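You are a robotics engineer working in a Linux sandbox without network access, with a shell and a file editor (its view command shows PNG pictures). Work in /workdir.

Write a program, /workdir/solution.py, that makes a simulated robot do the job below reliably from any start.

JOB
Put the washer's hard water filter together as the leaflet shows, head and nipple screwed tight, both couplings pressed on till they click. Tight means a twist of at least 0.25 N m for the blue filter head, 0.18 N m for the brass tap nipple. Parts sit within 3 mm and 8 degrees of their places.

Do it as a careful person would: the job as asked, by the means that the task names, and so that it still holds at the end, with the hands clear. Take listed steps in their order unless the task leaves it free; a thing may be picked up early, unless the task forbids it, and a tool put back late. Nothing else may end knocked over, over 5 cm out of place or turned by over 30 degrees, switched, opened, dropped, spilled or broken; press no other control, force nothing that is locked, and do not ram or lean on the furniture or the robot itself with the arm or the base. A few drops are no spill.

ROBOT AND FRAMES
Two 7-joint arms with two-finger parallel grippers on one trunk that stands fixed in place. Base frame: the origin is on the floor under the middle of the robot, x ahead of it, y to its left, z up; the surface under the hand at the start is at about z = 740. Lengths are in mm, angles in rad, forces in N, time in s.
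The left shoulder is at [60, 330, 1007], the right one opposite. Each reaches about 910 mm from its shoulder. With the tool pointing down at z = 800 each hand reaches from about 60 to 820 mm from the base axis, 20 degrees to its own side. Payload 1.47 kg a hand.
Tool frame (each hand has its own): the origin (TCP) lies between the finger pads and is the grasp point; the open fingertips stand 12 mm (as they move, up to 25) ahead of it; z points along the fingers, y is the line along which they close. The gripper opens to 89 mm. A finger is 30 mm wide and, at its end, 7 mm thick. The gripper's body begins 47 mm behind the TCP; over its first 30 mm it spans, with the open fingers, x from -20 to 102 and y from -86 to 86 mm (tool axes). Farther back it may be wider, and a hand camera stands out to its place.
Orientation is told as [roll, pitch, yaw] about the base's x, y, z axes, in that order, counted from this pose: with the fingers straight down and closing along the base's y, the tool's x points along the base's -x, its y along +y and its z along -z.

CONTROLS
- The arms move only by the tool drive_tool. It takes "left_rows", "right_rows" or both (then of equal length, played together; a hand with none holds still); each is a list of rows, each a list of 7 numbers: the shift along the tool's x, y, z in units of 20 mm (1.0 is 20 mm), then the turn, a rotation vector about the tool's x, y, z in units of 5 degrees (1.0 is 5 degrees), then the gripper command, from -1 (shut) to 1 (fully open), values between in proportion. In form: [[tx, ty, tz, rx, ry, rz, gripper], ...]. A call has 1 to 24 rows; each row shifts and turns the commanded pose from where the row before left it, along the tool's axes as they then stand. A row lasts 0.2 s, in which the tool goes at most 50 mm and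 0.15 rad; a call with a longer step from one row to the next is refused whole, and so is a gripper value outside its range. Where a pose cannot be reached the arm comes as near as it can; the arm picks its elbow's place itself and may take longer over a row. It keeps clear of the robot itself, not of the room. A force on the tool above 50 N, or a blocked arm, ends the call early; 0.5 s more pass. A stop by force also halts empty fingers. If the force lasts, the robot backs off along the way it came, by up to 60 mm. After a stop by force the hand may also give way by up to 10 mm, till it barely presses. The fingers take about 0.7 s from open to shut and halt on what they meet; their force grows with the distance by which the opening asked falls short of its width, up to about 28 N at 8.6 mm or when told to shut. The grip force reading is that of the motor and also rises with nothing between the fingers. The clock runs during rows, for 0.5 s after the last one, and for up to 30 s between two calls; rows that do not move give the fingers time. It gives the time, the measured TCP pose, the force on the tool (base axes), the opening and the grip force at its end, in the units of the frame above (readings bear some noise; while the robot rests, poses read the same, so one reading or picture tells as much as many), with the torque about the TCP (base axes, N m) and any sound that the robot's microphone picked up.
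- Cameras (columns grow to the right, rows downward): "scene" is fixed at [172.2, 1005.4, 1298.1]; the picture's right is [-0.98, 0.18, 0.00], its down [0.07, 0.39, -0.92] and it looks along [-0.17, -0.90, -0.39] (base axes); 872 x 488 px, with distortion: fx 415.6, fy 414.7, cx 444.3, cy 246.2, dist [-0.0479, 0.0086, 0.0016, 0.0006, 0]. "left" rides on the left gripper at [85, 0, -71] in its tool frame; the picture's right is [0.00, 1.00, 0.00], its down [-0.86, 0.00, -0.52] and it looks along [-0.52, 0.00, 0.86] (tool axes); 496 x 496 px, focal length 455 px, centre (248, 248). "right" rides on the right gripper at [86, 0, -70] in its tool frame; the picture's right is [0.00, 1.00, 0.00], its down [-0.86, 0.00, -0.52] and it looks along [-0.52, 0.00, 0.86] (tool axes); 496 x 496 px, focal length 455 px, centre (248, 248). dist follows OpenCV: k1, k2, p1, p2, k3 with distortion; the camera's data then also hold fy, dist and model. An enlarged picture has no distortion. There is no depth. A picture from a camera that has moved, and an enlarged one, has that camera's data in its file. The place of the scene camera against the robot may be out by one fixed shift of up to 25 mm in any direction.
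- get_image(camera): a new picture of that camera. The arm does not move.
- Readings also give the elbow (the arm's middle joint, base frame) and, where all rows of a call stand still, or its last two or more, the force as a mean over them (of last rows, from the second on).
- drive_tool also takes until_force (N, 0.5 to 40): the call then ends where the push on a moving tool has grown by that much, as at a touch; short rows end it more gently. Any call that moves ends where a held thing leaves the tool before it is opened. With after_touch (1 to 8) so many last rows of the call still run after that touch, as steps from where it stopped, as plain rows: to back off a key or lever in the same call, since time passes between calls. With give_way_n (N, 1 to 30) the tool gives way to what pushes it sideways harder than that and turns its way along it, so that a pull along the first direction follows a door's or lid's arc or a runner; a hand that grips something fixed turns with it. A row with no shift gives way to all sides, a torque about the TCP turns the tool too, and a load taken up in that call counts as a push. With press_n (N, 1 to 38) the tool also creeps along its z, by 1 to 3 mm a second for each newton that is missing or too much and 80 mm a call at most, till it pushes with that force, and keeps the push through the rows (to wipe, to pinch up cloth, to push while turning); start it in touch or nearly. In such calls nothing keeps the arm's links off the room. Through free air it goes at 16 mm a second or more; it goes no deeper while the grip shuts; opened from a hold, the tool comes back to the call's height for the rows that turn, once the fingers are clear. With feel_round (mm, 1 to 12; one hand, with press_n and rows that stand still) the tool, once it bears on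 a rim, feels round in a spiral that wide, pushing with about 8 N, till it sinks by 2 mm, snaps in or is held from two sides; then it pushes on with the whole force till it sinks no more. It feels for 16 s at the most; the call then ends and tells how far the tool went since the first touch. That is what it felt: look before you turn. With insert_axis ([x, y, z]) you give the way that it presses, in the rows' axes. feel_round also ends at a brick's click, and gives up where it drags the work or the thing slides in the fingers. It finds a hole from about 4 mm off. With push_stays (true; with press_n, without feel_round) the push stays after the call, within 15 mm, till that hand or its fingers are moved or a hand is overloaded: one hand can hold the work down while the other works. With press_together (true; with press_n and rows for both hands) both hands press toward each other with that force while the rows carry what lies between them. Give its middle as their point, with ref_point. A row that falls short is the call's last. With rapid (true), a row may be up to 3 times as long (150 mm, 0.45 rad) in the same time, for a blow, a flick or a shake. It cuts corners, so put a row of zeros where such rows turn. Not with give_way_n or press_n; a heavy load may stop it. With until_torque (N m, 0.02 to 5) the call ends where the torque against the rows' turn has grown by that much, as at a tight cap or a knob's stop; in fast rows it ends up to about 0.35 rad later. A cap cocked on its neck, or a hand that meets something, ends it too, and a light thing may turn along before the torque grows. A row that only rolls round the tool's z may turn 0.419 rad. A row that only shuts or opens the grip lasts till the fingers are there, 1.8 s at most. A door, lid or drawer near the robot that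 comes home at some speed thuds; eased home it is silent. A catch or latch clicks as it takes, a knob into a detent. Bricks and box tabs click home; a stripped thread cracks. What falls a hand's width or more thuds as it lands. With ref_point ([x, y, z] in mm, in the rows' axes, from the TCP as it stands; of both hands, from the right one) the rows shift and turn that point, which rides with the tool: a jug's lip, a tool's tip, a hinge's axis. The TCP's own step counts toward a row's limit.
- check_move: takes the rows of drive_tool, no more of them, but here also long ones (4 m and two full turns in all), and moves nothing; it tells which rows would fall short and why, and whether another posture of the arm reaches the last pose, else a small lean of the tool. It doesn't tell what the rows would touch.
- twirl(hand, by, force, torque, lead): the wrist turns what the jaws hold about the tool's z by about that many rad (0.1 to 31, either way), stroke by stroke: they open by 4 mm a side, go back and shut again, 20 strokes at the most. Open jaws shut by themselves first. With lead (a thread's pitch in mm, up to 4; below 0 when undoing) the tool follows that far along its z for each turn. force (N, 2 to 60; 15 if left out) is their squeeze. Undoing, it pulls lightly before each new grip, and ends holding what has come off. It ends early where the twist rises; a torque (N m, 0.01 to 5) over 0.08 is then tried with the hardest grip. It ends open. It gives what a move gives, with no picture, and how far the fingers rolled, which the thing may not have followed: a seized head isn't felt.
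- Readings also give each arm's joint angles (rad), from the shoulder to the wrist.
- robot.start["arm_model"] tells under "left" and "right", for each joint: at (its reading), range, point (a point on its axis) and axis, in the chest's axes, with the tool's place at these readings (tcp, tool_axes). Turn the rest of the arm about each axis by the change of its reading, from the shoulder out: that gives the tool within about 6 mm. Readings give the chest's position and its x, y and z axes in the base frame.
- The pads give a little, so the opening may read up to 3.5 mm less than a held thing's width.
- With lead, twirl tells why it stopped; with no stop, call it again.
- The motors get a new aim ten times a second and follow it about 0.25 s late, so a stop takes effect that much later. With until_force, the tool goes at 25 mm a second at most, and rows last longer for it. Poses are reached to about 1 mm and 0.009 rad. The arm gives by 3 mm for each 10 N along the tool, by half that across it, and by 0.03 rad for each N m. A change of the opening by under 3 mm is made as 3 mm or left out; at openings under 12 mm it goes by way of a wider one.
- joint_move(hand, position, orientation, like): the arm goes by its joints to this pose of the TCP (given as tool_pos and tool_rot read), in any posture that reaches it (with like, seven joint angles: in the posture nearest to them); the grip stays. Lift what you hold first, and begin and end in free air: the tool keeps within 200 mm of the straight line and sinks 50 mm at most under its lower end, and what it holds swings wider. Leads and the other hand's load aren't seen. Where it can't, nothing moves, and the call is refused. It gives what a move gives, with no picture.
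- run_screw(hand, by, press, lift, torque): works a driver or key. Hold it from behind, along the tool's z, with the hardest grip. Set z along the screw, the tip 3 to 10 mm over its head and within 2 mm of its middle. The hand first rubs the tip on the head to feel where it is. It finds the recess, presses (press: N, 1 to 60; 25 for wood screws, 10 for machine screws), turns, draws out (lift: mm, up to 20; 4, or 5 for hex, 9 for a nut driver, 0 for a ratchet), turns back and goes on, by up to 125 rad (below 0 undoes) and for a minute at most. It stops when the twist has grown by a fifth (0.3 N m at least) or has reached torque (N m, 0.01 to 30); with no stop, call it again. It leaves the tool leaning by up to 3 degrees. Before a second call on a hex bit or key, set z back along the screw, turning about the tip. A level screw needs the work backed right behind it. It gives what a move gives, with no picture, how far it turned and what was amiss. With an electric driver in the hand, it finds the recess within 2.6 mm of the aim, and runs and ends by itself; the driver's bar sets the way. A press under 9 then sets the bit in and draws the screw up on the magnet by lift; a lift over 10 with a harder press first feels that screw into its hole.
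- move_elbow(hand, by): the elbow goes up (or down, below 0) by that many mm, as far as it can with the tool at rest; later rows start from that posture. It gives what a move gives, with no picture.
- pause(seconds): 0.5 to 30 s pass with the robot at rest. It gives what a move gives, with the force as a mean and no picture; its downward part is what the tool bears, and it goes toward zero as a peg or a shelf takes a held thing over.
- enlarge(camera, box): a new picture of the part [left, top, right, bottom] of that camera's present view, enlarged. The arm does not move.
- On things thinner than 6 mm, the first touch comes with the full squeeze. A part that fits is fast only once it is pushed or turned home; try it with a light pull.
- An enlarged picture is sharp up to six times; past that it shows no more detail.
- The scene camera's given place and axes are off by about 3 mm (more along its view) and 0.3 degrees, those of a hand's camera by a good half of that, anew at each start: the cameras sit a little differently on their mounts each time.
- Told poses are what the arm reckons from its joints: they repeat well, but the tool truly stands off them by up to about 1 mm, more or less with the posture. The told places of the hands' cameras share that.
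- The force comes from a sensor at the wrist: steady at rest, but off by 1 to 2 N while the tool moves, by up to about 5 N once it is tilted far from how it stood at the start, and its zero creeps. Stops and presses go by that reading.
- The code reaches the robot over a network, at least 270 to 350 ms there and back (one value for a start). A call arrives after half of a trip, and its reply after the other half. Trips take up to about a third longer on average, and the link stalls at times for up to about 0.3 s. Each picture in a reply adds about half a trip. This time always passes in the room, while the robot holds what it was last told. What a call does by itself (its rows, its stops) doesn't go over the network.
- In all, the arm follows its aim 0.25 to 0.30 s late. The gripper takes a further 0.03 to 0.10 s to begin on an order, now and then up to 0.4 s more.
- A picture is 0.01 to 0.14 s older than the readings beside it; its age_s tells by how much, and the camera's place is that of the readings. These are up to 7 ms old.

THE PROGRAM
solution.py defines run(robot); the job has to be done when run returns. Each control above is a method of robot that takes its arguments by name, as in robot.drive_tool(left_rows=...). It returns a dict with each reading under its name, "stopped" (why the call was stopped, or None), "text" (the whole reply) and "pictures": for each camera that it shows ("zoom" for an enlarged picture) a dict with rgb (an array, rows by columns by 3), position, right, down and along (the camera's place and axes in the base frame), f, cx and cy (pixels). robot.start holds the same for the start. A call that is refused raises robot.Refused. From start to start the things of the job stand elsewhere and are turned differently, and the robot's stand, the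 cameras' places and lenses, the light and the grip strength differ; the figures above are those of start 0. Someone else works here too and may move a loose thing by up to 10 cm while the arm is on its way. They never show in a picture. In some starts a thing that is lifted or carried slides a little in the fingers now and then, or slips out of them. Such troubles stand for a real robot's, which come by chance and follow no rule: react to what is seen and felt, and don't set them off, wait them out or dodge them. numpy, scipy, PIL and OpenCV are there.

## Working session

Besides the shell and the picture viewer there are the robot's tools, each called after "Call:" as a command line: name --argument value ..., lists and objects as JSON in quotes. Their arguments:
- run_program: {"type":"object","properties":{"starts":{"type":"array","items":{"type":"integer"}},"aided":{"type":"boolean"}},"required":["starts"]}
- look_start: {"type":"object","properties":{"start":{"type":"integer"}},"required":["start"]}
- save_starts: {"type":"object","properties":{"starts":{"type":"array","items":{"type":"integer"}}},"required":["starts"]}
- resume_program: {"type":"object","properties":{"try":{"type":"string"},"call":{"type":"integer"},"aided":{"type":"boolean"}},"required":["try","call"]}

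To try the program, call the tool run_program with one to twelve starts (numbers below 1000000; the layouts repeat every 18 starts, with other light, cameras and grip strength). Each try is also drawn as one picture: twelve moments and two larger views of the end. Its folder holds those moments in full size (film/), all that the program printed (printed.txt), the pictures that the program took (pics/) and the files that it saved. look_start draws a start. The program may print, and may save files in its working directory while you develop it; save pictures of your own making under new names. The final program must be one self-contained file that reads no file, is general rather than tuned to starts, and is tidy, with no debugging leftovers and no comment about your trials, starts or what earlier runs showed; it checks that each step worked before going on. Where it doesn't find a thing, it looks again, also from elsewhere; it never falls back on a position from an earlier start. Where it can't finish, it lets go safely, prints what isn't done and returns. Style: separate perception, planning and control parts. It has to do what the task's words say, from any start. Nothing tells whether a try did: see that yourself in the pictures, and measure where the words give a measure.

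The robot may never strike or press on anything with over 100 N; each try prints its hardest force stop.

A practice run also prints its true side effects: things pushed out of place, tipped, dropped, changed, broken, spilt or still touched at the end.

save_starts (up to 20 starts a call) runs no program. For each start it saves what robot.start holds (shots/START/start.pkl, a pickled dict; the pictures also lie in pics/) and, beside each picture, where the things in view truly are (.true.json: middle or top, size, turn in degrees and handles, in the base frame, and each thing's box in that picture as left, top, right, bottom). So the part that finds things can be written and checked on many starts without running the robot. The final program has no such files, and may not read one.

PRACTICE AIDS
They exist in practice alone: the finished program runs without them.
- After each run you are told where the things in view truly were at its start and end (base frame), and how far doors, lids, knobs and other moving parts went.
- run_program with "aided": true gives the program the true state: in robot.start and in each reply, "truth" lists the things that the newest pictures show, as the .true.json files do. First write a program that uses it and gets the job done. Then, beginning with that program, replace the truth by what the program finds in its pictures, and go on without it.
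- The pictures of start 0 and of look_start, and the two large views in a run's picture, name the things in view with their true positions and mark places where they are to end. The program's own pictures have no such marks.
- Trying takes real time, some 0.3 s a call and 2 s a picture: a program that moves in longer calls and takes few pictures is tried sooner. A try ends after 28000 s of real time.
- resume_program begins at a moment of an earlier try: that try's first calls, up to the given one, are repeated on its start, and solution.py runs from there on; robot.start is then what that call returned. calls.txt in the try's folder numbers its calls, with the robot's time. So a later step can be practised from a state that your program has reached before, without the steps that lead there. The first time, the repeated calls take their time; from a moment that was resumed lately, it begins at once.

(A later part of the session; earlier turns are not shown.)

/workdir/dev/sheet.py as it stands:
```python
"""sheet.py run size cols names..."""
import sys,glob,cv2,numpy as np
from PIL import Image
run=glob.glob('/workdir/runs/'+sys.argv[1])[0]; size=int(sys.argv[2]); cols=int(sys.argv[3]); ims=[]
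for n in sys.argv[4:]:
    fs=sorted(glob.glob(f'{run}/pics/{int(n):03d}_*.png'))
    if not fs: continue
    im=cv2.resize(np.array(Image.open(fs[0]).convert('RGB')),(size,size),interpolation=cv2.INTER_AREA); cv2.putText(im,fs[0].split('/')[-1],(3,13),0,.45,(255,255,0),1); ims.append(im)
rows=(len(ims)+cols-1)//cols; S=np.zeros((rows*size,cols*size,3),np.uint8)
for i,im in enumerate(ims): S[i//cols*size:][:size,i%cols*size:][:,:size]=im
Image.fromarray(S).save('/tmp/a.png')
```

```bash
cd /workdir; sed -n 340,640p src/4_control.py
```

```text
        """Look into a part's hollow from above; tell whether the part shows, and whether it sticks out."""
        self.locate(BOWL)
        mouth = self.world.seat(step.part, step.mouth).pose.p
        hand = self._nearest_hand(mouth)
        self._take_up([hand], mouth, 190, 62 * DEG, heading_of(hand.pose.R[:, 0]))
        try:
            self.sight_landmark(hand)
        except Hidden:
            return True, True
        home, mouth = (self.world.seat(step.part, height) for height in (step.home, step.mouth))
        view = hand.view((home.middle + mouth.pose.p) / 2, (step.mouth - step.home) / 3 + 25)
        rim = mouth.pose.apply(Solid.around(13.0, 0.0, HEADINGS))
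        on_rim = step.part is WASHER and paint_share(view, rim, RED) > 0.14
        return on_rim or (shows_ribs if step.part is STRAINER else shows_paint)(view, home), on_rim

    def inspect(self, step):
        """The part as it sits on its seat, seen from the side; each look is from another side than the last."""
        bowl = self.locate(BOWL)
        seat = self.world.seat(step.part, (step.home + step.mouth) / 2)
        hand = self._nearest_hand(seat.middle)
        self._take_up([hand], (seat.middle + bowl.middle) / 2, 260, 35 * DEG, bowl.heading + next(self.sides))
        if level_distance(self.confirm(hand, BOWL).pose.p, bowl.pose.p) > 6 or step.part is not GREY_COUPLING:
            seat = self.world.seat(step.part, (step.home + step.mouth) / 2)
        shape = step.part.shape
        view = hand.view(seat.middle, (step.mouth - step.home + shape.height) / 3 + shape.radius + 8)
        if step.part is RING:
            return fit_ring(view, self.world.seat(RING, step.home))
        return fit_height(view, seat, step.home - 3, step.mouth + 4)


class Worker:
    """Handles the parts: takes, sets down, seats, screws and presses them."""

    SEARCH = np.array([(0, 0), (-1.1, 0), (1.1, 0), (0, 1.1), (0, -1.1), (2.3, 0), (-2.2, 0), (0, 0)])

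    def __init__(self, world, mover, scout):
        self.world, self.mover, self.scout, self.planner = world, mover, scout, mover.planner
        self.left, self.right = mover.hands

    def _close_in(self, hand, pose, width, part):
        """From the standoff, come in along the fingers and grip."""
        hand.slide(backed_off(pose, STANDOFF - 15))
        barred = hand.feel(pose, 5.0, 5.0) and np.linalg.norm(hand.pose.p - pose.p) > 2
        if barred or not hand.close_on(width):
            self.planner.dead_ends.append((hand, pose))
            raise Trouble(f"the fingers {'met something on their way to' if barred else 'missed'} the {part.name}")

    def take(self, grasp):
        """Make the grasp, after a close look, and lift the thing a little."""
        hand, part = grasp.hand, grasp.load.part
        believed = self.world.things[part]
        hand.open_to(min(hand.asked, grasp.opening))
        self.mover.travel(hand, backed_off(grasp.pose))
        hand.open_to(grasp.opening)
        seen = self.scout.confirm(hand, part)
        swivel = wrap(seen.heading - believed.heading)
        turned = max(abs(swivel), abs(seen.tilt - believed.tilt))
        if np.linalg.norm(seen.middle - believed.middle) > 9 or turned > 10 * DEG:
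            raise Replan
        middle = at_height(seen.middle, believed.middle[2])
        pose = Pose(middle, tilted(swivel)) @ grasp.pose.shifted(-believed.middle)
        if part is BOWL:
            pose = seen.pose @ grasp.load.pose.inverse()
        self._close_in(hand, pose, grasp.width, part)
        if part is RING and seen.raised and self.world.rest is None:
            self.world.rest = seen.middle
        short = hand.pose.inverse().apply(pose.p) * [part is not RING, 0, 1]
        hand.load = replace(grasp.load, pose=grasp.load.pose.shifted(short))
        if part is not BOWL:
            self.world.forget(part)
        hand.slide(hand.aim.shifted(UP * 28), 10.0)

    def set_down(self, hand, goal, leeway=np.inf):
        """Lower the load till it touches, which it may do too soon by the leeway, and let go."""
        pose = goal.pose @ hand.load.pose.inverse()
        self.mover.travel(hand, pose.shifted(UP * 28))
        hand.feel(pose.shifted(-UP * 6), 12.0)
        if hand.pose.p[2] > pose.p[2] + leeway:
            self.world.uneven += [(*post[:2], post[2] + 20, TABLE) for post in self.world.posts_of(goal)]
            raise Trouble(f"the {goal.part.name} met something where it was to stand")
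        part, width = hand.load.part, hand.opening
        self.world.things[part] = come_to_rest(goal)
        hand.let_go(width + (10 if part is RING else 18))
        hand.withdraw()

    def move(self, grasp, goals_for):
        """Take a thing and set it down at the best of the goals."""
        part = grasp.load.part
        leeway = 4.0 if part is BOWL and not self.world.things[BOWL].propped else 15.0
        self.take(grasp)
        if part is not BOWL:
            self.scout.sight_load(grasp.hand)
        self.set_down(grasp.hand, self.planner.landing(grasp.hand, goals_for), leeway)

    def _line_up(self, hand, step):
        """Wait over the seat, measure seat and load, and give the pose that puts one on the other."""
        for _ in range(3):
            poses, costs = self.planner.seatings(hand, step, hand.load, hand.opening)
            costs += [0.3 * np.linalg.norm(turn_between(hand.pose.R, pose.R)) for pose in poses]
            self.mover.travel(hand, cheapest(poses, costs, f"fit the {step.part.name}").shifted(HOVER * UP))
            self.scout.sight_landmark(hand, step.part)
            self.scout.sight_load(hand)
            axis = hand.pose.R @ hand.load.pose.z
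            if angle_between(axis, UP) < 8 * DEG:
                axes = turn(np.cross(axis, UP) / np.sinc(angle_between(axis, UP) / np.pi)) @ hand.pose.R
                return Pose(self.world.seat(step.part, step.mouth).pose.p - axes @ hand.load.pose.p, axes)
        raise Trouble(f"the {step.part.name} does not hang straight")

    @staticmethod
    def _lift_off(hand, unladen, height):
        """Lift the held part off its seat and tell whether it came; if the bowl hangs on, that is set down again."""
        hand.slide(hand.aim.shifted(UP * 7), 3.0)
        if hand.weigh() > unladen + 0.55 * BOWL_WEIGHT:
            hand.feel(hand.aim.shifted(-UP * 14), 99.0)
            return False
        hand.slide(hand.aim.shifted(UP * (height - hand.load_height)), 10.0)
        return True

    @staticmethod
    def _push(step, tries):
        """How hard to lower a part: a push on the rim would tip the washer; a tipped one takes a push to flatten."""
        if step.pitch:
            return TOUCH if tries < 2 else PROD
        return TOUCH if step.part is WASHER else NUDGE

    def _lower_in(self, hand, step):
        """Lower the held part into its seat, trying places round about if it meets the rim."""
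        depth = step.mouth - step.lodged
        for tries, offset in enumerate(self.SEARCH - [0.0 if step.clicks else SIGHT_BIAS, 0.0]):
            mouth = self._line_up(hand, step)
            unladen = hand.weigh()
            if hand.trim(mouth.shifted(mouth.R[:, :2] @ offset + 5 * UP)):
                hand.feel(hand.aim.shifted(-UP * (5 + depth + 2)), 99.0, self._push(step, tries))
            sunk = hand.load_height < step.lodged + 0.5 * depth + 0.2
            if sunk or not self._lift_off(hand, unladen, step.mouth + HOVER):
                return
        raise Trouble(f"the {step.part.name} does not go into its seat")

    def _hook_on(self, hand, step):
        """Hook the ring's far side over the neck, draw it snug so that the held side is clear, and tip that down."""
        mouth = self._line_up(hand, step)
        middle = mouth.apply(hand.load.pose.p)
        far = unit(at_height(middle - mouth.apply(UP * finger_reach(RING.width)), 0.0))
        hook = middle + RING_BORE * far

        def hooked(tilt, out, up):
            return Pose(hook + out * far + up * UP, turn(np.cross(UP, far) * tilt * DEG)) @ mouth.shifted(-hook)

        if not hand.trim(hooked(12, 4.0, 6.0)):
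            raise Trouble("the sealing ring met something over the neck")
        hand.feel(hooked(12, 4.0, -3.0), 99.0)
        hand.slide(hooked(12, -SNUG, -3.0), 1.5)
        hand.follow([hooked(tilt, -SNUG, -3.0 - (12 - tilt) / 7) for tilt in range(11, 1, -1)], until_force=TOUCH)

    def _press_home(self, hand, step):
        """Press the held coupling down and ease off, till it clicks.

        The arm gives, so it aims below the seat; the bowl may slide a little under the push.
        """
        start, clicks = hand.pose, hand.link.clicks
        depth = hand.aim.p[2] - (hand.load_height - step.home + 17)
        for _ in range(3):
            hand.follow(hand.line(hand.aim, Pose(at_height(hand.aim.p, depth), hand.aim.R), 1.2), until_force=PRESS)
            hand.slide(hand.pose)
            if hand.link.clicks > clicks:
                self.world.fast.add(step.part)
                break
        self.world.shift_bowl(hand.pose.p - start.p)

    @staticmethod
    def _leave(hand):
        hand.let_go(hand.opening + 12)
        hand.withdraw()

    def seat(self, hand, step):
        """Put the held part on its seat, press it home if it is a coupling, and let go."""
        if step.part is RING:
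            self._hook_on(hand, step)
        else:
            self._lower_in(hand, step)
        if step.clicks:
            self._press_home(hand, step)
        elif step.drops_in:
            hand.slide(hand.pose.shifted(0.4 * UP))
        self.world.fitted[step.part] = step.lodged if step.pitch else step.home
        self._leave(hand)

    def _take_on_seat(self, grasp):
        hand = grasp.hand
        hand.open_to(grasp.width + 12)
        self.mover.travel(hand, backed_off(grasp.pose))
        unladen = hand.weigh()
        self._close_in(hand, grasp.pose, grasp.width, grasp.load.part)
        hand.load = grasp.load
        return hand, unladen

    def press_again(self, step, seen):
        """Take hold of a coupling on its seat and press it home."""
        hand, _ = self._take_on_seat(self.planner.grasp_on_seat(step, seen))
        self._press_home(hand, step)
        self._leave(hand)

    def take_off(self, step, seen):
        """Lift a part that sits askew off its seat and set it down on the table."""
        hand, unladen = self._take_on_seat(self.planner.grasp_on_seat(step, seen))
        if not self._lift_off(hand, unladen, step.mouth + 40):
            self._leave(hand)
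            return
        del self.world.fitted[step.part]
        self.world.fast.discard(step.part)
        self.scout.sight_load(hand)
        self.set_down(hand, self.planner.put_aside(hand))

    def _reach_down(self, height, opening, along=np.zeros(3)):
        """Lower the fingertips over the filter to this height, pushing down what is in their way."""
        hand, pose = self.planner.fingertips_at(self.world.seat(ROD, height).pose.p, opening, along)
        self.scout.calibrate(hand)
        hand.open_to(opening)
        self.mover.travel(hand, backed_off(pose))
        with suppress(Hidden):
            self.scout.sight_landmark(hand)
        if hand.trim(backed_off(fingers_at(self.world.seat(ROD, height).pose.p, pose.R, opening), 20.0)):
            hand.feel(backed_off(hand.aim, -20.0), 99.0, NUDGE)
        return hand

    def tamp(self, step):
        """Push a part that sticks out of its hollow down to the rim."""
        self._reach_down(step.mouth + 1, 13.0).withdraw()

    def smooth_down(self, step, ring):
        """With a finger on either side of the neck, push a ring that is wedged aslant down to its flange."""
        self._reach_down(step.home + RING.shape.height + 1, 2 * NECK_RADIUS + 3, level(ring.heading)).withdraw()

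    def steady_bowl(self):
        """Pinch the base with the left hand."""
        hand = self.left
        pose = self.planner.hold_pose(self.world.things[BOWL].pose)
        if not np.isfinite(self.planner.rate_landings(hand, [pose], HOLD_OPENING, [BOWL])[0]):
            raise Trouble("no way to hold the base")
        hand.open_to(HOLD_OPENING)
        self.mover.travel(hand, backed_off(pose))
        self._close_in(hand, self.planner.hold_pose(self.scout.confirm(hand, BOWL).pose), 2 * BASE_HALF_WIDTH, BOWL)
        hand.steadying = True

    def free_bowl(self):
        self.left.open_to(HOLD_OPENING)
        self.left.steadying = False
        self.left.withdraw()

    def screw(self, step):
        """With the base held, turn the part down its thread till it is tight."""
        hand, part = self.right, step.part

        def grip_point(height):
            return self.world.seat(part, height + part.tips + finger_reach(part.width)).pose.p

        self.steady_bowl()
        height = self.world.fitted[part]
        hand.open_to(part.width + 12)
        start = self.planner.screwing_grip(hand, grip_point(height))
        self.mover.travel(hand, backed_off(start))
        self.scout.sight_landmark(hand)
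        self._close_in(hand, Pose(grip_point(height), start.R), part.width, part)
        for _ in range(6):
            if hand.twirl(step.twist, step.pitch):
                self.world.fast.add(part)
                break
            height = max(height - step.pitch * 8.0 / (2 * np.pi), step.home)
            hand.slide(Pose(grip_point(height), tool_axes(heading_of(hand.pose.R[:, 0]))))
        self.world.fitted[part] = step.home
        hand.open_to(part.width + 12)
        hand.withdraw()
        self.mover.park(hand)
        self.free_bowl()

    def make_safe(self):
        """After a mishap: get the hands away from things, and put down what they still hold."""
        for hand in (self.right, self.left):
            if hand.load:
                load, slack, hand.load = hand.load, hand.slack, None
                self.world.last_seen[load.part] = hand.pose.p
                if slack:
                    hand.open_to(0)
                if hand.opening > 3:
                    hand.load = load
                elif load.part is BOWL:
                    self.world.forget(BOWL)
            elif hand.pose.p[2] < TABLE + 220:
                hand.open_to(hand.opening + 12)
            hand.steadying = False
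            if hand.pose.p[2] < TABLE + 220:
                hand.feel(backed_off(hand.aim, 55), 0.0, 15.0)
        self.unload()

    def unload(self):
        for hand in (self.right, self.left):
            if hand.load:
                self.scout.locate(BOWL)
                self.set_down(hand, self.planner.put_aside(hand))
```

```bash
cd /workdir; cat /tmp/exp_drop_bowl.py; cat dev/trace.py | head -120; cat dev/ck.py; ls runs/054_start308; cat runs/054_start308/printed.txt
```

```text
_sd = Worker.set_down
def _drop(self, hand, goal, leeway=np.inf):
    if goal.part is BOWL and not _S.get("dropped"):
        _S["dropped"] = 1
        rng = np.random.default_rng(int(abs(hand.pose.p).sum() * 1000))
        things = [t for t in self.world.things.values() if t.part is not BOWL]
        things = [things[i] for i in rng.permutation(len(things))]
        for t in things:
            for _ in range(6):
                R = tilted(self.world.things[BOWL].heading + rng.uniform(-1, 1))
                p = at_height(t.middle, TABLE + rng.uniform(48, 60)) - R @ [rng.uniform(-25, 65), rng.uniform(-28, 28), 0]
                try:
                    self.mover.travel(hand, Pose(p, R) @ hand.load.pose.inverse())
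                except Trouble:
                    continue
                print("DROP on", t.part.name, R.T @ (t.middle - p)); self.planner.dead_ends.clear()
                hand.open_to(85)
    return _sd(self, hand, goal, leeway)
Worker.set_down = _drop


# ---------------- dev trace ----------------
import pickle as _pk, time as _tm, traceback as _tb, json as _js
np.set_printoptions(precision=1, suppress=True, linewidth=200)
_L = open("log.txt", "w"); _S = {"n": 0, "pic": 0, "truth": {}, "fits": [], "depth": 0, "clock": 0}
_TN = {'steel strainer': STRAINER, 'white pleated cartridge': WHITE_CARTRIDGE, 'green divider': DIVIDER, 'orange descaler cartridge': ORANGE_CARTRIDGE, 'black sealing ring': RING, 'blue filter head': HEAD, 'red screen washer': WASHER, 'brass tap nipple': NIPPLE, 'yellow hose coupling': YELLOW_COUPLING, 'grey hose coupling': GREY_COUPLING, 'clear filter bowl': BOWL}
def _log(*a):
    print(f"{_S['n']:4d} {_S['clock']:6.1f}", *a, file=_L, flush=True)
_call = Link.call
def _traced(self, control, **k):
    try:
        r = _call(self, control, **k)
    except Trouble as e:
        _log("REFUSED", control, k.get("hand"), np.array(k.get("position", 0)), np.array(k.get("orientation", 0)) / DEG, np.array(k.get("like", 0)), str(e)[24:]); raise
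    _S["n"] += 1; _S["clock"] = r.get("clock", _S["clock"])
    if control in ("get_image", "enlarge"):
        _S["pic"] += 1
        t = r.get("truth") or []
        t = t["things"] if isinstance(t, dict) else t
        _S["truth"] = {_TN[x["name"]]: x for x in t if x["name"] in _TN}
        return r
    side = k.get("hand") or ("left" if "left_rows" in k else "right")
    extra = [l for l in r["text"].split("\n") if l and not l.startswith(("left_", "right_", "chest", "clock", "head pan", "left joints", "right joints"))]
    rows = k.get(side + "_rows"); R = Rotation.from_euler("xyz", r[side + "_tool_rot"]).as_matrix() @ TOOL_DOWN
    what = f"rows{len(rows)} g{(rows[-1][6] + 1) * 44.5:.0f}" + "".join(f" {a[6]}{v:.2g}" for a, v in k.items() if a.startswith("until")) if rows else control[:5]
    dq = f" dq{np.abs(np.array(k['like']) - r[side + '_joint angles']).max():.2f}" if "like" in k else ""
    _log("   ", side[0].upper(), what, r[side + "_tool_pos"], f"h{heading_of(R[:, 0]) / DEG:.0f} l{angle_between(-R[:, 2], UP) / DEG:.0f}{dq}", "F", r[side + "_wrist_force"], "T", r[side + "_wrist_torque"], "o", r[side + "_opening"], " | ".join(e[:18] if e.startswith("stopped in row") and "as was asked" in e else e[:170] for e in extra))
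    return r
Link.call = _traced
_vinit = View.__init__
def _vi(self, picture, lens, tool, opening, focus):
    self.rec = dict(pic=_S["pic"], mount=(lens.mount.p, lens.mount.R), cast=lens.cast, error=lens.error, calibrated=lens.calibrated, opening=opening, focus=focus, covers=None)
    self.truth = _S["truth"]; _vinit(self, picture, lens, tool, opening, focus); self.rec["covers"] = []; self.rec["shift"] = camera_pose(picture).p - self.told.p; self.rec["resid"] = (lens.offsets[-1], turn_between(tool.R, self.tool.R), tool.R)
View.__init__ = _vi
_vc = View.cover
def _cover(self, points, margin=0.0):
    if self.rec["covers"] is not None: self.rec["covers"].append((points, margin))
    _vc(self, points, margin)
View.cover = _cover
def _flat(t): return (t.part.name, t.pose.p, t.pose.R, t.match)
def _wrapfit(name):
    f = globals()[name]
    def g(view, thing, *a):
        _S["depth"] += 1
        try: out = f(view, thing, *a)
        finally: _S["depth"] -= 1
        if _S["depth"]: return out
        w, b = out, thing
        if name == "fit_in_hand": w, b = (Thing(t.part, view.tool @ t.pose) for t in (out, thing))
        part = BOWL if out.part in (FLANGE, SPIGOT, ROD) else out.part
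        t = view.truth.get(part); note = ""
        if t:
            c = np.array(t["centre"], float); m = w.middle
            if part is BOWL:
                c = c + (36 if out.part is SPIGOT else -20) * level(t["yaw"] * DEG); c[2] = m[2]
            note = f"err {m - c} true tilt {t['tilt']}" + (f" yaw {t['yaw']}" if part is BOWL else "")
        _log(f"  {name} p{view.rec['pic']} {out.part.name} m{out.match:.2f} at {w.middle} tilt {w.tilt / DEG:.1f} h{w.heading / DEG:.0f} moved {w.middle - b.middle}", note)
        _S["fits"].append(dict(view.rec, fn=name, thing=_flat(thing), args=() if name == "identify" else a, out=_flat(out), truth=t))
        return out
    globals()[name] = g
for _n in ("identify", "recheck", "fit_landmark", "fit_in_hand", "fit_height", "fit_ring"): _wrapfit(_n)
def _show(x):
    if isinstance(x, Step): return x.part.name
    if isinstance(x, Part): return x.name
    if isinstance(x, Hand): return x.side
    if isinstance(x, Thing): return f"{x.part.name}@{x.middle} t{x.tilt / DEG:.0f} h{x.heading / DEG:.0f}"
    if isinstance(x, Grasp): return f"{x.hand.side} {x.load.part.name} cost {x.cost:.1f}"
    return ""
def _wrapm(cls, name):
    f = getattr(cls, name)
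    def g(self, *a):
        _log(f"{name.upper()}", *map(_show, a))
        try: return f(self, *a)
        except Trouble as e:
            if not getattr(e, "told", 0): _log("TROUBLE", type(e).__name__, e); e.told = 1
            raise
    setattr(cls, name, g)
for _c, _ns in ((Job, "fit station_bowl make_room"), (Worker, "take set_down seat screw steady_bowl make_safe press_again tamp smooth_down take_off"), (Scout, "survey inspect")):
    for _n in _ns.split(): _wrapm(_c, _n)
_cal = Lens.calibrate
def _calib(self, s):
    r = _cal(self, s); _log("CALIBRATED", f"{r:.2f}", self.error[:3], self.error[3:] * 1000); return r
Lens.calibrate = _calib
# checkpoints
import io as _io, base64 as _b64, zlib as _zl
def _named():
    d = {k: v for k, v in globals().items() if isinstance(v, (Part, Step)) or (isinstance(v, type) and v.__module__ == Job.__module__)}
    d.update({f"step{i}": s for i, s in enumerate(LEAFLET)}); return d
def _dumps(job):
    ids = {id(v): k for k, v in _named().items()}; ids[id(job.planner.hands[0].link.robot)] = "robot"; ids[id(job.planner.hands[0].link.reading)] = "reading"
    ids[id(job.world.room.cells)] = "cells"; ids[id(job.world.room.colours)] = "colours"
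    class P(_pk.Pickler):
        def persistent_id(self, o): return ids.get(id(o))
    f = _io.BytesIO(); P(f).dump(job); return _b64.b64encode(_zl.compress(f.getvalue())).decode()
def _loads(blob, robot):
    d = dict(_named(), robot=robot, reading=robot.start, cells=Room().cells, colours=[])
    class U(_pk.Unpickler):
        def persistent_load(self, k): return d[k]
    return U(_io.BytesIO(_zl.decompress(_b64.b64decode(blob)))).load()
def _ckpt(cls, name):
    f = getattr(cls, name)
    def g(self, *a):
        if _S.get("job"): open("ckpt.txt", "a").write(f"{_S['n']} {name} {_dumps(_S['job'])}\n")
        return f(self, *a)
    setattr(cls, name, g)
for _c, _n in ((Job, "fit"), (Worker, "seat"), (Worker, "screw")): _ckpt(_c, _n)
_pi = Scout.peer_in
def _peer(self, step):
    out = _pi(self, step); t = _S["truth"].get(step.part); _log("PEER", step.part.name, out, t and (t["centre"], t["tilt"])); return out
Scout.peer_in = _peer
_sr = shows_ribs
def shows_ribs(view, strainer):
    pixels = np.round(view.project(strainer.pose.apply(Solid.around(15.0, 2.8, np.arange(0, 360, 4) * DEG)))).astype(int)
    _log(f"  ribs p{view.rec['pic']} {np.percentile(np.abs(np.diff(view.tone[..., 1][tuple(np.clip(pixels, 0, len(view.tone) - 1).T[::-1])])), 70):.2f}"); return _sr(view, strainer)
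_ps = paint_share
def paint_share(v, p, k):
    r = _ps(v, p, k); _S["depth"] or _log(f"  paint p{v.rec['pic']} {PAINTS[k]} {r:.2f}"); return r
_BLOB = None; _EXP = None
def run(robot):
"""load a checkpoint offline: job = load(run, call)"""
import pickle,glob,os,sys
os.chdir('/tmp')
for f in sorted(glob.glob('/workdir/src/[0-5]_*.py')): exec(compile(open(f).read(),f,'exec'))
exec(open('/workdir/dev/trace.py').read())
def load(run,call):
    blob=[l.split()[2] for l in open(f'/workdir/runs/{run}/ckpt.txt') if int(l.split()[0])==call][0]
    class Rob: start={}
    job=_loads(blob,Rob); r=Rob.start
    for h in job.planner.hands:
        r[h.side+'_tool_pos']=h.aim.p; r[h.side+'_tool_rot']=Rotation.from_matrix(h.aim.R@TOOL_DOWN).as_euler('xyz'); r[h.side+'_joint angles']=h.arm.solve([h.aim])[0][0]; r[h.side+'_opening']=h.asked
    return job
calls.txt
ckpt.txt
film
film.png
fits.pkl
log.txt
pics
printed.txt
solution.py
DROP on yellow coupling [-20.2   1.3 -41.2]
Trying again: the filter bowl has slipped.
Trying again: the filter bowl is nowhere to be seen.
Trying again: the filter bowl is nowhere to be seen.
Trying again: the filter bowl is nowhere to be seen.
Trying again: the filter bowl is nowhere to be seen.
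Trying again: the filter bowl is nowhere to be seen.
Giving up: too many tries.
Not fitted: steel strainer, white cartridge, green divider, orange cartridge, sealing ring, filter head, screen washer, tap nipple, yellow coupling, grey coupling.
```

```bash
cd /workdir; cut -c1-200 runs/054_start308/log.txt | head -150; cat dev/show.py; cat /tmp/sheet.py
```

```text
   0    0.0 SURVEY
   1    1.3     R joint [430.1, -200.1, 1060.3] h180 l0 dq0.00 F [-0.2, -0.3, -0.1] T [0.05, -0.03, 0.0] o 88.8 
   2    3.8     R joint [279.5, -365.0, 1079.5] h80 l0 dq0.02 F [0.0, 0.0, 0.2] T [0.0, -0.01, 0.0] o 88.8 
   3    5.8     L joint [348.3, 116.4, 1172.1] h-175 l7 dq0.00 F [0.1, 0.5, 0.3] T [-0.08, 0.01, 0.01] o 88.8 
   5    5.8   identify p2 orange cartridge m0.91 at [635.7 185.4 753. ] tilt 0.0 h-0 moved [ 0.1 -0.3 -0. ] err [ 1.7  0.4 -0. ] true tilt 0
   6    5.8   identify p3 white cartridge m0.82 at [396.8   5.8 758. ] tilt 0.0 h0 moved [ 0.2 -0.2  0. ] err [ 1.8 -0.2  0. ] true tilt 0
   7    5.8   identify p4 green divider m0.85 at [520.8  36.3 746. ] tilt 0.0 h-0 moved [ 0.3 -0.2 -0. ] err [ 2.8  0.3 -0. ] true tilt 0
   8    5.8   identify p5 screen washer m0.81 at [551.  -69.1 747. ] tilt 0.0 h-0 moved [ 0.2 -0.5 -0. ] err [ 2.  -0.1 -0. ] true tilt 0
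   9    5.8   identify p6 steel strainer m0.75 at [623.6 -30.4 746. ] tilt 0.0 h0 moved [ 0.1 -0.1 -0. ] err [ 2.6 -0.4 -0. ] true tilt 0
  10    5.8   identify p7 sealing ring m0.77 at [612.2  76.9 755.5] tilt 0.0 h0 moved [ 0.3 -0.3 -0. ] err [ 2.2 -0.1  0.5] true tilt 0
  11    5.8   identify p8 grey coupling m0.67 at [395.9 -89.1 751.9] tilt 100.7 h-152 moved [-0.1  0.3 -0. ] err [ 1.9 -0.1 -0.1] true tilt 100
  12    5.8   identify p9 tap nipple m0.50 at [681.9 -72.5 754.1] tilt 92.1 h85 moved [ 5.8 -6.1  0.2] err [2.9 0.5 0.1] true tilt 92
  13   29.2     L joint [260.0, 529.7, 1079.5] h-50 l0 dq0.05 F [-0.3, 0.3, 0.2] T [-0.06, -0.04, 0.02] o 88.8 
  14   31.7     R joint [430.0, -199.7, 1060.4] h175 l0 dq0.01 F [0.3, -0.2, 0.0] T [0.02, 0.04, 0.01] o 88.8 
  15   33.3     R joint [328.8, -115.7, 1170.9] h175 l7 dq0.01 F [0.2, 0.2, 0.0] T [-0.02, 0.03, 0.0] o 88.8 
  17   33.3   identify p11 filter head m0.81 at [ 673.1 -248.5  755.5] tilt 0.0 h-0 moved [ 0.3 -0.2 -0. ] err [-4.9  1.5  0.5] true tilt 0
  18   33.3   identify p12 yellow coupling m0.83 at [ 499.1 -343.9  751.9] tilt 101.6 h24 moved [-0.5 -0.1 -0. ] err [-1.9  2.1 -0.1] true tilt 102
  19   33.3   identify p13 filter bowl m0.74 at [ 486.9 -224.9  791. ] tilt 0.0 h-99 moved [-0.8 -0.1 -0. ] err [-2.5  0.3  0. ] true tilt 0 yaw -97.0
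  20   33.3   identify p14 tap nipple m0.67 at [674.1 -73.3 754.1] tilt 92.1 h86 moved [2.7 6.3 0.2] err [-4.9 -0.3  0.1] true tilt 92
  21   46.9     R joint [430.3, -200.5, 1059.7] h175 l0 dq0.01 F [0.1, -0.3, -0.2] T [0.03, 0.01, 0.0] o 88.8 
  22   48.5     R joint [308.4, -334.1, 1172.1] h150 l7 dq0.01 F [-0.6, 0.1, -0.3] T [0.0, -0.07, -0.01] o 88.8 
  24   55.3     R joint [513.6, -260.3, 1171.3] h165 l7 dq0.08 F [-0.2, 0.0, -0.1] T [0.0, -0.03, 0.0] o 88.8 
  25   55.3 FIT steel strainer
  25   55.3 STATION_BOWL
  25   55.3 TAKE right filter bowl cost 5.2
  26   61.8     R rows1 g79 [513.6, -260.3, 1171.2] h165 l7 F [-0.3, 0.2, -0.3] T [-0.02, -0.04, 0.01] o 78.9 
  27   66.5     R joint [486.9, -225.0, 910.7] h-15 l0 dq0.08 F [-0.4, 0.1, -0.2] T [-0.01, -0.05, 0.0] o 78.9 
  28   66.5   recheck p17 filter bowl m0.58 at [ 490.8 -223.4  791. ] tilt 0.0 h-98 moved [3.9 1.5 0. ] err [1.3 1.7 0. ] true tilt 0 yaw -97.0
  29   68.5     R rows1 g79 [490.2, -223.4, 895.7] h-14 l0 F [-0.1, 0.1, -0.1] T [-0.01, -0.02, 0.0] o 78.9 
  30   72.4     R rows10 g79 f5 [490.9, -223.3, 836.0] h-14 l0 F [-0.2, 0.3, -0.4] T [-0.06, -0.03, 0.01] o 78.9 
  31   73.9     R rows1 g44 [490.8, -223.3, 836.0] h-14 l0 F [-0.4, 0.4, 0.0] T [-0.1, -0.04, -0.02] o 54.5 
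  32   75.4     R rows3 g44 [490.6, -223.8, 863.9] h-14 l0 F [-0.3, 0.2, -2.2] T [-0.02, -0.04, 0.0] o 54.5 
  33   77.3     R joint [490.4, -223.3, 925.1] h-14 l0 dq0.08 F [-0.3, 0.0, -1.5] T [0.02, -0.04, 0.01] o 54.5 
  34   79.6     R joint [511.3, -360.1, 889.4] h34 l0 dq0.07 F [-0.2, 0.1, -1.9] T [-0.01, -0.01, 0.0] o 54.5 
  35   81.1     R rows1 g85 [511.3, -359.8, 889.5] h34 l0 F [-0.2, 0.1, -0.2] T [-0.01, -0.03, 0.0] o 84.9 
  35   81.1 TROUBLE Trouble the filter bowl has slipped
  35   81.1 MAKE_SAFE
  36   82.8     R rows1 g0 [511.2, -359.8, 889.5] h34 l0 F [-0.3, 0.3, -0.4] T [-0.04, -0.04, 0.01] o 0.0 
  37   85.9     R rows6 g0 f15 [510.8, -360.8, 944.6] h34 l0 F [-0.4, 0.0, -0.5] T [-0.01, -0.06, -0.01] o 0.0 
  37   85.9 FIT steel strainer
  38   87.6     R rows1 g89 [510.9, -360.4, 944.2] h34 l0 F [-0.5, 0.1, -0.4] T [-0.02, -0.06, -0.01] o 88.8 
  39   91.2     R joint [423.7, -223.2, 1030.4] h180 l11 dq0.01 F [-0.4, -0.1, -0.1] T [0.02, -0.06, 0.0] o 88.8 
  41  109.0     R joint [279.9, -365.5, 1079.6] h80 l0 dq0.03 F [-0.3, 0.2, 0.0] T [-0.04, -0.04, 0.0] o 88.8 
  42  111.6     L joint [348.0, 116.2, 1171.7] h-175 l7 dq0.00 F [0.2, 0.4, 0.4] T [-0.08, 0.03, 0.01] o 88.8 
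  44  115.0     L joint [260.3, 530.4, 1080.0] h-50 l0 dq0.05 F [0.2, 0.3, 0.1] T [-0.05, 0.01, 0.0] o 88.8 
  45  117.5     R joint [430.2, -199.4, 1060.0] h175 l0 dq0.00 F [-0.5, 0.0, -0.3] T [-0.01, -0.07, 0.0] o 88.8 
  46  119.2     R joint [328.8, -116.5, 1171.7] h175 l7 dq0.00 F [-0.4, -0.1, -0.1] T [0.0, -0.05, 0.0] o 88.8 
  48  128.4     R joint [430.2, -200.2, 1059.7] h175 l0 dq0.01 F [0.5, 0.6, -0.3] T [-0.09, 0.05, 0.0] o 88.8 
  49  130.1     R joint [308.3, -333.9, 1172.2] h150 l7 dq0.01 F [-0.2, -0.1, -0.2] T [0.01, -0.01, 0.0] o 88.8 
  51  133.6     R joint [513.2, -259.7, 1171.6] h165 l7 dq0.08 F [-0.4, -0.1, -0.2] T [0.01, -0.07, 0.0] o 88.8 
  53  139.5     R joint [429.9, -200.8, 1059.6] h17 l0 dq0.02 F [-0.3, 0.0, -0.2] T [-0.01, -0.04, 0.01] o 88.8 
  54  143.8     R joint [248.7, -379.9, 1040.7] h180 l1 dq0.04 F [-0.2, 0.0, -0.2] T [-0.01, -0.02, 0.0] o 88.8 
  56  147.5     R joint [413.8, -256.3, 1040.2] h-75 l1 dq0.01 F [-0.1, -0.1, -0.4] T [0.01, -0.02, 0.0] o 88.8 
  58  159.0     R joint [279.4, -364.8, 1079.7] h80 l0 dq0.04 F [0.0, -0.3, -0.2] T [0.04, 0.01, 0.0] o 88.8 
  59  164.6     L joint [315.1, 243.5, 1040.7] h120 l1 dq0.04 F [-0.6, 0.6, 0.4] T [-0.12, -0.08, 0.01] o 88.8 
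  61  170.9     L joint [259.8, 529.7, 1080.0] h-50 l0 dq0.05 F [0.3, 0.4, 0.4] T [-0.06, 0.04, 0.01] o 88.8 
  62  173.4     R joint [506.6, -314.1, 1040.1] h150 l1 dq0.01 F [-0.1, -0.1, 0.0] T [0.01, -0.01, -0.01] o 88.8 
  64  200.1     R joint [554.2, -243.5, 1040.6] h-120 l1 dq0.07 F [0.0, 0.0, -0.4] T [0.0, 0.01, 0.0] o 88.8 
  66  206.1     R joint [280.0, -365.1, 1079.6] h80 l0 dq0.03 F [-0.1, 0.1, -0.3] T [-0.01, -0.01, 0.01] o 88.8 
  67  211.5     L joint [554.7, 243.2, 1040.7] h120 l1 dq0.13 F [0.0, 0.2, 0.5] T [-0.05, 0.0, 0.02] o 88.8 
  68  211.5 TROUBLE Trouble the filter bowl is nowhere to be seen
  68  211.5 MAKE_SAFE
  68  211.5 FIT steel strainer
  69  225.1     L joint [259.9, 530.0, 1080.4] h-50 l0 dq0.05 F [0.1, 0.5, 0.2] T [-0.09, 0.01, 0.02] o 88.8 
  70  227.7     R joint [423.9, -222.6, 1030.2] h-180 l11 dq0.01 F [0.1, -0.2, -0.5] T [0.03, 0.03, -0.01] o 88.8 
  72  244.7     R joint [279.6, -365.0, 1079.9] h80 l0 dq0.03 F [-0.1, 0.2, -0.2] T [-0.02, -0.01, -0.01] o 88.8 
  73  247.4     L joint [349.2, 116.4, 1171.6] h-175 l7 dq0.00 F [0.2, 0.6, 0.3] T [-0.12, 0.02, 0.02] o 88.8 
  75  250.8     L joint [259.4, 530.4, 1080.5] h-50 l0 dq0.05 F [0.0, 0.3, 0.1] T [-0.05, -0.01, 0.0] o 88.8 
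  76  253.3     R joint [430.2, -199.5, 1060.3] h175 l0 dq0.01 F [-0.3, 0.0, -0.4] T [0.01, -0.05, 0.0] o 88.8 
  77  254.8     R joint [329.0, -116.4, 1170.8] h175 l7 dq0.00 F [-0.3, 0.0, -0.1] T [-0.01, -0.04, 0.0] o 88.8 
  79  264.8     R joint [429.7, -200.6, 1060.3] h175 l0 dq0.01 F [0.3, 0.4, 0.0] T [-0.06, 0.02, 0.0] o 88.8 
  80  266.6     R joint [308.5, -334.1, 1171.1] h150 l7 dq0.01 F [-0.5, 0.0, -0.2] T [0.0, -0.06, 0.0] o 88.8 
  82  270.5     R joint [513.3, -260.1, 1171.9] h165 l7 dq0.07 F [-0.4, 0.0, 0.1] T [-0.01, -0.05, -0.01] o 88.8 
  84  276.3     R joint [429.6, -199.6, 1060.2] h17 l0 dq0.04 F [-0.3, 0.0, 0.0] T [-0.01, -0.04, 0.0] o 88.8 
  85  280.6     R joint [248.8, -379.8, 1040.9] h180 l1 dq0.04 F [-0.1, 0.3, 0.0] T [-0.06, -0.01, 0.0] o 88.8 
  87  284.6     R joint [413.7, -256.7, 1040.1] h-75 l1 dq0.01 F [-0.1, 0.3, -0.2] T [-0.06, -0.02, 0.0] o 88.8 
  89  295.3     R joint [279.3, -365.2, 1080.3] h80 l0 dq0.03 F [-0.5, 0.0, 0.0] T [-0.01, -0.06, 0.0] o 88.8 
  90  300.9     L joint [314.5, 244.0, 1041.1] h120 l1 dq0.04 F [-0.2, 0.5, 0.1] T [-0.1, -0.03, -0.01] o 88.8 
  92  307.1     L joint [259.9, 530.4, 1080.6] h-50 l0 dq0.05 F [-0.4, 0.4, 0.2] T [-0.06, -0.07, 0.0] o 88.8 
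  93  309.4     R joint [506.8, -313.7, 1040.2] h150 l1 dq0.02 F [0.3, 0.0, -0.5] T [-0.01, 0.05, 0.0] o 88.8 
  95  331.8     R joint [554.0, -243.0, 1040.5] h-120 l1 dq0.07 F [-0.4, 0.0, 0.0] T [-0.01, -0.04, 0.0] o 88.8 
  97  331.8   identify p39 filter bowl m0.34 at [ 699.  -251.8  826. ] tilt 36.2 h16 moved [0.  0.1 0. ] err [213.1  85.1   0. ] true tilt 0 yaw -49.0
  98  347.0     R joint [279.4, -365.0, 1079.6] h80 l0 dq0.04 F [-0.2, 0.1, -0.1] T [-0.02, -0.02, 0.01] o 88.8 
  99  352.5     L joint [554.4, 242.9, 1041.0] h120 l1 dq0.17 F [-0.1, 0.7, 0.6] T [-0.12, 0.01, 0.01] o 88.8 
 100  352.5 TROUBLE Trouble the filter bowl is nowhere to be seen
 100  352.5 MAKE_SAFE
 100  352.5 FIT steel strainer
 101  363.3     L joint [260.4, 530.4, 1079.7] h-50 l0 dq0.05 F [-0.1, 0.1, 0.2] T [-0.03, 0.0, 0.01] o 88.8 
 102  365.9     R joint [424.5, -222.6, 1030.6] h-180 l11 dq0.00 F [-0.4, -0.1, -0.4] T [0.02, -0.05, 0.0] o 88.8 
 104  379.8     R joint [279.5, -365.5, 1079.8] h80 l0 dq0.03 F [0.0, -0.1, -0.2] T [0.01, 0.01, 0.01] o 88.8 
 105  382.5     L joint [348.6, 116.9, 1171.6] h-175 l7 dq0.01 F [-0.3, 0.6, 0.0] T [-0.1, -0.06, 0.0] o 88.8 
 107  385.7     L joint [259.1, 530.1, 1080.4] h-50 l0 dq0.05 F [-0.6, 0.7, 0.4] T [-0.11, -0.07, 0.0] o 88.8 
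 108  388.2     R joint [430.3, -198.9, 1059.7] h175 l0 dq0.00 F [-0.1, 0.1, 0.4] T [0.02, 0.0, 0.01] o 88.8 
 109  389.7     R joint [328.2, -115.7, 1171.1] h175 l7 dq0.01 F [-0.4, -0.3, 0.3] T [0.04, -0.04, 0.01] o 88.8 
 111  400.1     R joint [429.6, -200.5, 1060.0] h175 l0 dq0.01 F [0.1, -0.2, 0.1] T [0.02, 0.02, 0.0] o 88.8 
 112  401.9     R joint [308.5, -333.9, 1171.2] h150 l7 dq0.00 F [0.2, -0.2, -0.1] T [0.03, 0.03, 0.0] o 88.8 
 114  405.7     R joint [513.8, -259.8, 1171.6] h165 l7 dq0.08 F [-0.1, -0.4, 0.2] T [0.06, -0.01, -0.01] o 88.8 
 116  411.6     R joint [429.8, -200.5, 1060.2] h17 l0 dq0.04 F [0.3, -0.2, 0.2] T [0.02, 0.05, 0.01] o 88.8 
 117  415.9     R joint [248.2, -379.3, 1040.3] h-180 l1 dq0.04 F [0.0, -0.1, 0.2] T [0.02, 0.0, 0.01] o 88.8 
 119  419.9     R joint [413.8, -256.7, 1041.0] h-75 l1 dq0.01 F [0.0, -0.3, 0.1] T [0.05, -0.02, 0.0] o 88.8 
 121  433.0     R joint [279.8, -365.2, 1080.0] h80 l0 dq0.04 F [-0.1, -0.1, 0.0] T [0.01, -0.01, 0.01] o 88.8 
 122  438.7     L joint [314.4, 243.5, 1040.5] h120 l1 dq0.04 F [-0.3, 0.4, 0.3] T [-0.08, -0.04, 0.0] o 88.8 
 124  445.0     L joint [260.1, 529.8, 1079.8] h-50 l0 dq0.05 F [-0.2, 0.5, 0.4] T [-0.09, -0.04, 0.0] o 88.8 
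 125  447.2     R joint [506.3, -313.9, 1040.0] h150 l1 dq0.01 F [-0.2, -0.2, 0.1] T [0.02, -0.03, 0.01] o 88.8 
 127  473.4     R joint [553.8, -243.5, 1040.7] h-120 l1 dq0.07 F [-0.1, -0.2, 0.1] T [0.03, -0.02, 0.01] o 88.8 
 129  485.8     R joint [279.6, -365.2, 1080.1] h80 l0 dq0.03 F [-0.1, -0.2, 0.0] T [0.04, -0.02, 0.01] o 88.8 
 130  491.3     L joint [554.7, 243.3, 1040.7] h120 l1 dq0.15 F [-0.3, 0.3, 0.5] T [-0.07, -0.04, 0.0] o 88.8 
 131  491.3 TROUBLE Trouble the filter bowl is nowhere to be seen
 131  491.3 MAKE_SAFE
 131  491.3 FIT steel strainer
 132  502.2     L joint [259.7, 530.5, 1080.0] h-50 l0 dq0.05 F [-0.2, 0.1, 0.0] T [-0.03, -0.02, 0.01] o 88.8 
 133  505.0     R joint [423.7, -223.0, 1030.6] h-180 l11 dq0.00 F [-0.2, -0.3, 0.1] T [0.04, -0.04, 0.01] o 88.8 
 135  518.1     R joint [279.9, -365.1, 1079.6] h80 l0 dq0.03 F [0.2, 0.0, 0.0] T [-0.02, 0.02, 0.01] o 88.8 
 136  520.8     L joint [348.3, 116.5, 1171.8] h-175 l7 dq0.01 F [-0.2, 0.1, 0.2] T [-0.03, 0.0, 0.0] o 88.8 
 138  524.0     L joint [259.8, 530.2, 1079.5] h-50 l0 dq0.05 F [-0.4, 0.3, -0.3] T [-0.05, -0.05, -0.01] o 88.8 
 139  526.6     R joint [430.2, -199.6, 1060.1] h175 l0 dq0.01 F [-0.2, -0.3, 0.0] T [0.04, -0.04, 0.01] o 88.8 
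 140  528.2     R joint [328.6, -115.7, 1171.5] h175 l7 dq0.01 F [-0.3, -0.3, -0.3] T [0.05, -0.03, 0.02] o 88.8 
 142  538.1     R joint [429.9, -200.6, 1060.1] h175 l0 dq0.01 F [-0.5, 0.2, 0.0] T [-0.02, -0.07, 0.01] o 88.8 
 143  539.8     R joint [308.8, -333.9, 1171.3] h150 l7 dq0.01 F [-0.4, -0.4, -0.3] T [0.06, -0.05, 0.0] o 88.8 
 145  543.6     R joint [513.6, -260.0, 1171.4] h165 l7 dq0.08 F [-0.3, -0.2, 0.1] T [0.04, -0.05, 0.01] o 88.8 
 147  549.5     R joint [429.5, -200.5, 1060.1] h17 l0 dq0.02 F [-0.1, -0.2, -0.3] T [0.04, -0.01, 0.01] o 88.8 
 148  553.8     R joint [248.3, -380.0, 1040.1] h-180 l1 dq0.04 F [0.0, -0.2, -0.2] T [0.03, 0.01, 0.01] o 88.8 
 150  557.5     R joint [413.9, -256.7, 1040.4] h-75 l1 dq0.01 F [-0.7, -0.9, -0.6] T [0.11, -0.09, 0.01] o 88.8 
 152  567.6     R joint [279.6, -364.5, 1079.7] h80 l0 dq0.04 F [-0.3, -0.1, -0.1] T [0.02, -0.05, 0.01] o 88.8 
 153  573.2     L joint [314.6, 243.6, 1040.6] h120 l1 dq0.04 F [0.0, 0.2, 0.3] T [-0.05, 0.04, -0.01] o 88.8 
 155  579.5     L joint [259.9, 529.7, 1080.5] h-50 l0 dq0.05 F [-0.4, -0.3, 0.3] T [0.02, -0.05, -0.01] o 88.8 
 156  582.0     R joint [506.7, -313.7, 1040.9] h150 l1 dq0.02 F [-0.3, -0.3, -0.1] T [0.05, -0.05, 0.01] o 88.8 
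 158  609.4     R joint [554.0, -243.9, 1040.9] h-120 l1 dq0.07 F [0.0, -0.1, 0.0] T [0.02, 0.0, 0.01] o 88.8 
 160  609.4   identify p62 filter bowl m0.35 at [ 695.9 -248.6  826.2] tilt 36.6 h6 moved [ 0.1 -0.   0. ] err [210.   88.3   0. ] true tilt 0 yaw -49.0
 161  622.2     R joint [280.0, -365.5, 1079.7] h80 l0 dq0.04 F [0.0, 0.2, 0.1] T [-0.02, 0.01, 0.01] o 88.8 
 162  627.7     L joint [554.5, 243.7, 1041.1] h120 l1 dq0.14 F [-0.3, 0.0, 0.6] T [-0.02, -0.04, 0.0] o 88.8 
 163  627.7 TROUBLE Trouble the filter bowl is nowhere to be seen
 163  627.7 MAKE_SAFE
 163  627.7 FIT steel strainer
 164  639.6     L joint [260.0, 529.7, 1080.1] h-50 l0 dq0.05 F [-0.2, 0.1, 0.3] T [-0.03, -0.01, 0.0] o 88.8 
 165  642.2     R joint [424.6, -222.6, 1031.1] h-180 l11 dq0.01 F [0.1, -0.2, 0.0] T [0.04, 0.01, 0.0] o 88.8 
 167  654.7     R joint [279.2, -364.7, 1079.7] h80 l0 dq0.03 F [0.3, -0.3, 0.2] T [0.04, 0.04, 0.01] o 88.8 
 168  658.1     L joint [349.4, 118.0, 1171.5] h-175 l7 dq0.01 F [-0.5, 0.1, 0.1] T [-0.05, -0.05, 0.0] o 88.8 
 170  662.2     L joint [260.1, 530.0, 1079.8] h-50 l0 dq0.05 F [-0.5, 0.2, 0.3] T [-0.06, -0.06, 0.01] o 88.8 
 171  664.6     R joint [430.0, -199.6, 1060.1] h175 l0 dq0.01 F [-0.2, -0.6, 0.0] T [0.11, 0.0, 0.01] o 88.8 
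 172  666.2     R joint [328.7, -116.1, 1170.9] h175 l7 dq0.01 F [0.0, -0.6, 0.3] T [0.1, 0.01, -0.01] o 88.8 
 174  674.4     R joint [430.1, -200.7, 1059.6] h175 l0 dq0.02 F [-0.1, -0.2, 0.3] T [0.03, -0.01, 0.0] o 88.8 
 175  676.3     R joint [308.6, -334.4, 1171.9] h150 l7 dq0.00 F [-0.3, -0.4, 0.2] T [0.06, -0.04, 0.0] o 88.8 
 177  680.8     R joint [512.3, -261.2, 1172.3] h165 l7 dq0.08 F [-0.1, -0.5, 0.3] T [0.07, 0.0, -0.01] o 88.8 
 179  687.5     R joint [430.2, -200.1, 1059.8] h17 l0 dq0.01 F [0.1, -0.3, 0.1] T [0.05, 0.03, 0.01] o 88.8 
 180  691.7     R joint [249.0, -379.4, 1040.4] h180 l1 dq0.04 F [-0.1, -0.4, 0.3] T [0.06, -0.01, 0.01] o 88.8 
 182  695.5     R joint [413.6, -256.3, 1040.3] h-75 l1 dq0.01 F [-0.2, -0.4, 0.3] T [0.07, -0.02, 0.01] o 88.8 
 184  706.1     R joint [280.3, -365.2, 1080.0] h80 l0 dq0.03 F [0.1, -0.4, -0.1] T [0.06, 0.03, 0.01] o 88.8 
 185  711.7     L joint [315.0, 243.3, 1040.7] h120 l1 dq0.04 F [-0.5, 0.3, 0.3] T [-0.07, -0.07, -0.01] o 88.8 
 187  718.1     L joint [260.9, 530.1, 1079.7] h-50 l0 dq0.05 F [-0.3, -0.2, 0.3] T [0.0, -0.04, -0.02] o 88.8 
"""show.py run pics... [-s size] [-c cols] [-n no overlay]"""
import pickle,argparse,os
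exec(open('/workdir/dev/pt.py').read())
PARTS={p.name:p for p in list(globals().values()) if isinstance(p,Part)}
def picfiles(run): return [None]+[f for f in sorted(glob.glob(f'{run}/pics/*.png')) if not os.path.basename(f).startswith('000_')]
def unflat(t): return Thing(PARTS[t[0]],Pose(t[1],t[2]),t[3])
def fits(run): return pickle.load(open(run+'/fits.pkl','rb'))['fits']
def review(run,rec,files=None):
    L=Lens.__new__(Lens); L.mount=Pose(*rec['mount']); L.cast=rec['cast']; L.error=rec['error']; L.calibrated=rec['calibrated']
    L.pose_in=lambda p,t: camera_pose(p).shifted(-rec.get('shift',np.zeros(3)))
    v=View(load((files or picfiles(run))[rec['pic']]),L,None,rec['opening'],rec['focus'])
    for pts,m in rec['covers']: v.cover(pts,m)
    return v
def world(v,rec,key='out'):
    t=unflat(rec[key]); return Thing(t.part,v.tool@t.pose,t.match) if rec['fn']=='fit_in_hand' else t
def sheet(ims,cols,size,labels=None):
    rows=(len(ims)+cols-1)//cols; S=np.zeros((rows*size,cols*size,3),np.uint8)
    for i,im in enumerate(ims):
        im=cv2.resize(im,(size,size),interpolation=cv2.INTER_AREA)
        if labels: cv2.putText(im,labels[i],(3,13),0,.45,(255,255,0),1)
        S[i//cols*size:][:size,i%cols*size:][:,:size]=im
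    Image.fromarray(S).save('/tmp/a.png')
if __name__=='__main__':
    a=argparse.ArgumentParser(); a.add_argument('run'); a.add_argument('p',nargs='+'); a.add_argument('-s',type=int,default=400); a.add_argument('-c',type=int,default=4); a.add_argument('-n',action='store_true'); a=a.parse_args()
    ims=[];labs=[]; run=a.run
    for p in a.p:
        if not p.isdigit(): run=p; continue
        run=glob.glob(f'/workdir/runs/{run}')[0] if not run.startswith('/') else run
        F=picfiles(run); r=[r for r in fits(run) if r['pic']==int(p)]
        if r:
            v=review(run,r[-1],F); ims.append(overlay(v,[] if a.n else [world(v,r[-1])])); labs.append(f"p{p} {r[-1]['out'][0]} {r[-1]['out'][3]:.2f}")
        else: ims.append(load(F[int(p)])['rgb']); labs.append(f'p{p}')
    sheet(ims,min(a.c,len(ims)),a.s,labs)
import sys
from PIL import Image, ImageDraw
d='/workdir/runs/'+sys.argv[1]+'/pics/'; fs=sys.argv[3:]; n=int(sys.argv[2]); c=min(4,len(fs))
import glob
S=Image.new('RGB',(c*n,(len(fs)+c-1)//c*n))
for i,f in enumerate(fs):
    im=Image.open(glob.glob(d+f.zfill(3)+'_*.png')[0]).convert('RGB').resize((n,n)); ImageDraw.Draw(im).text((3,3),f,fill='yellow'); S.paste(im,(i%c*n,i//c*n))
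S.save('/tmp/a.png')
```

```bash
cd /workdir; python3 dev/show.py 054_start308 18 20 21 22 -s 400 -c 4; cat dev/pt.py | head -60
```

```text
import json,glob,time,sys
from PIL import Image
for f in ('0_head','1_parts','2_perception'): exec(compile(open(f'/workdir/src/{f}.py').read(),f,'exec'))
np.set_printoptions(precision=2,suppress=True,linewidth=180)
def load(path):
    d=json.load(open(path.replace('.png','.json')))
    d={k:(np.array(v,float) if isinstance(v,list) else v) for k,v in d.items()}
    d['rgb']=np.array(Image.open(path).convert('RGB')); return d
_a=np.array([-.518,0,.855]); _a/=np.linalg.norm(_a); _r=np.array([0,1.,0])
MOUNT=Pose(np.array([85.,0,-71]),np.column_stack([_r,np.cross(_a,_r),_a]))
def mklens(path):
    p=load(path); L=Lens(p,camera_pose(p)@MOUNT.inverse()); L.learn_cast(p); return L
def mkview(path,focus=None,opening=89,lens=None):
    p=load(path); cam=camera_pose(p); L=lens or mklens(path)
    if focus is None: focus=cam.p+cam.z*(750-cam.p[2])/cam.z[2]
    return View(p,L,cam@MOUNT.inverse(),opening,focus)
TN={'steel strainer':STRAINER,'white pleated cartridge':WHITE_CARTRIDGE,'green divider':DIVIDER,'orange descaler cartridge':ORANGE_CARTRIDGE,'black sealing ring':RING,'blue filter head':HEAD,'red screen washer':WASHER,'brass tap nipple':NIPPLE,'yellow hose coupling':YELLOW_COUPLING,'grey hose coupling':GREY_COUPLING,'clear filter bowl':BOWL}
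def centre(t): return t.middle+(20*t.pose.R[:,0] if t.part is BOWL else 0)
def overlay(v,things,k=1):
    im=cv2.resize(np.clip(v.rgb*.9,0,255).astype(np.uint8),None,fx=k,fy=k,interpolation=cv2.INTER_CUBIC)
    for t in things:
        f=t.part.shape.features(t.pose,v.eye)
        for p in (v.project(f.edges)+.5)*k-.5: cv2.circle(im,(int(round(p[0])),int(round(p[1]))),0,(255,0,255),-1)
    return im
```

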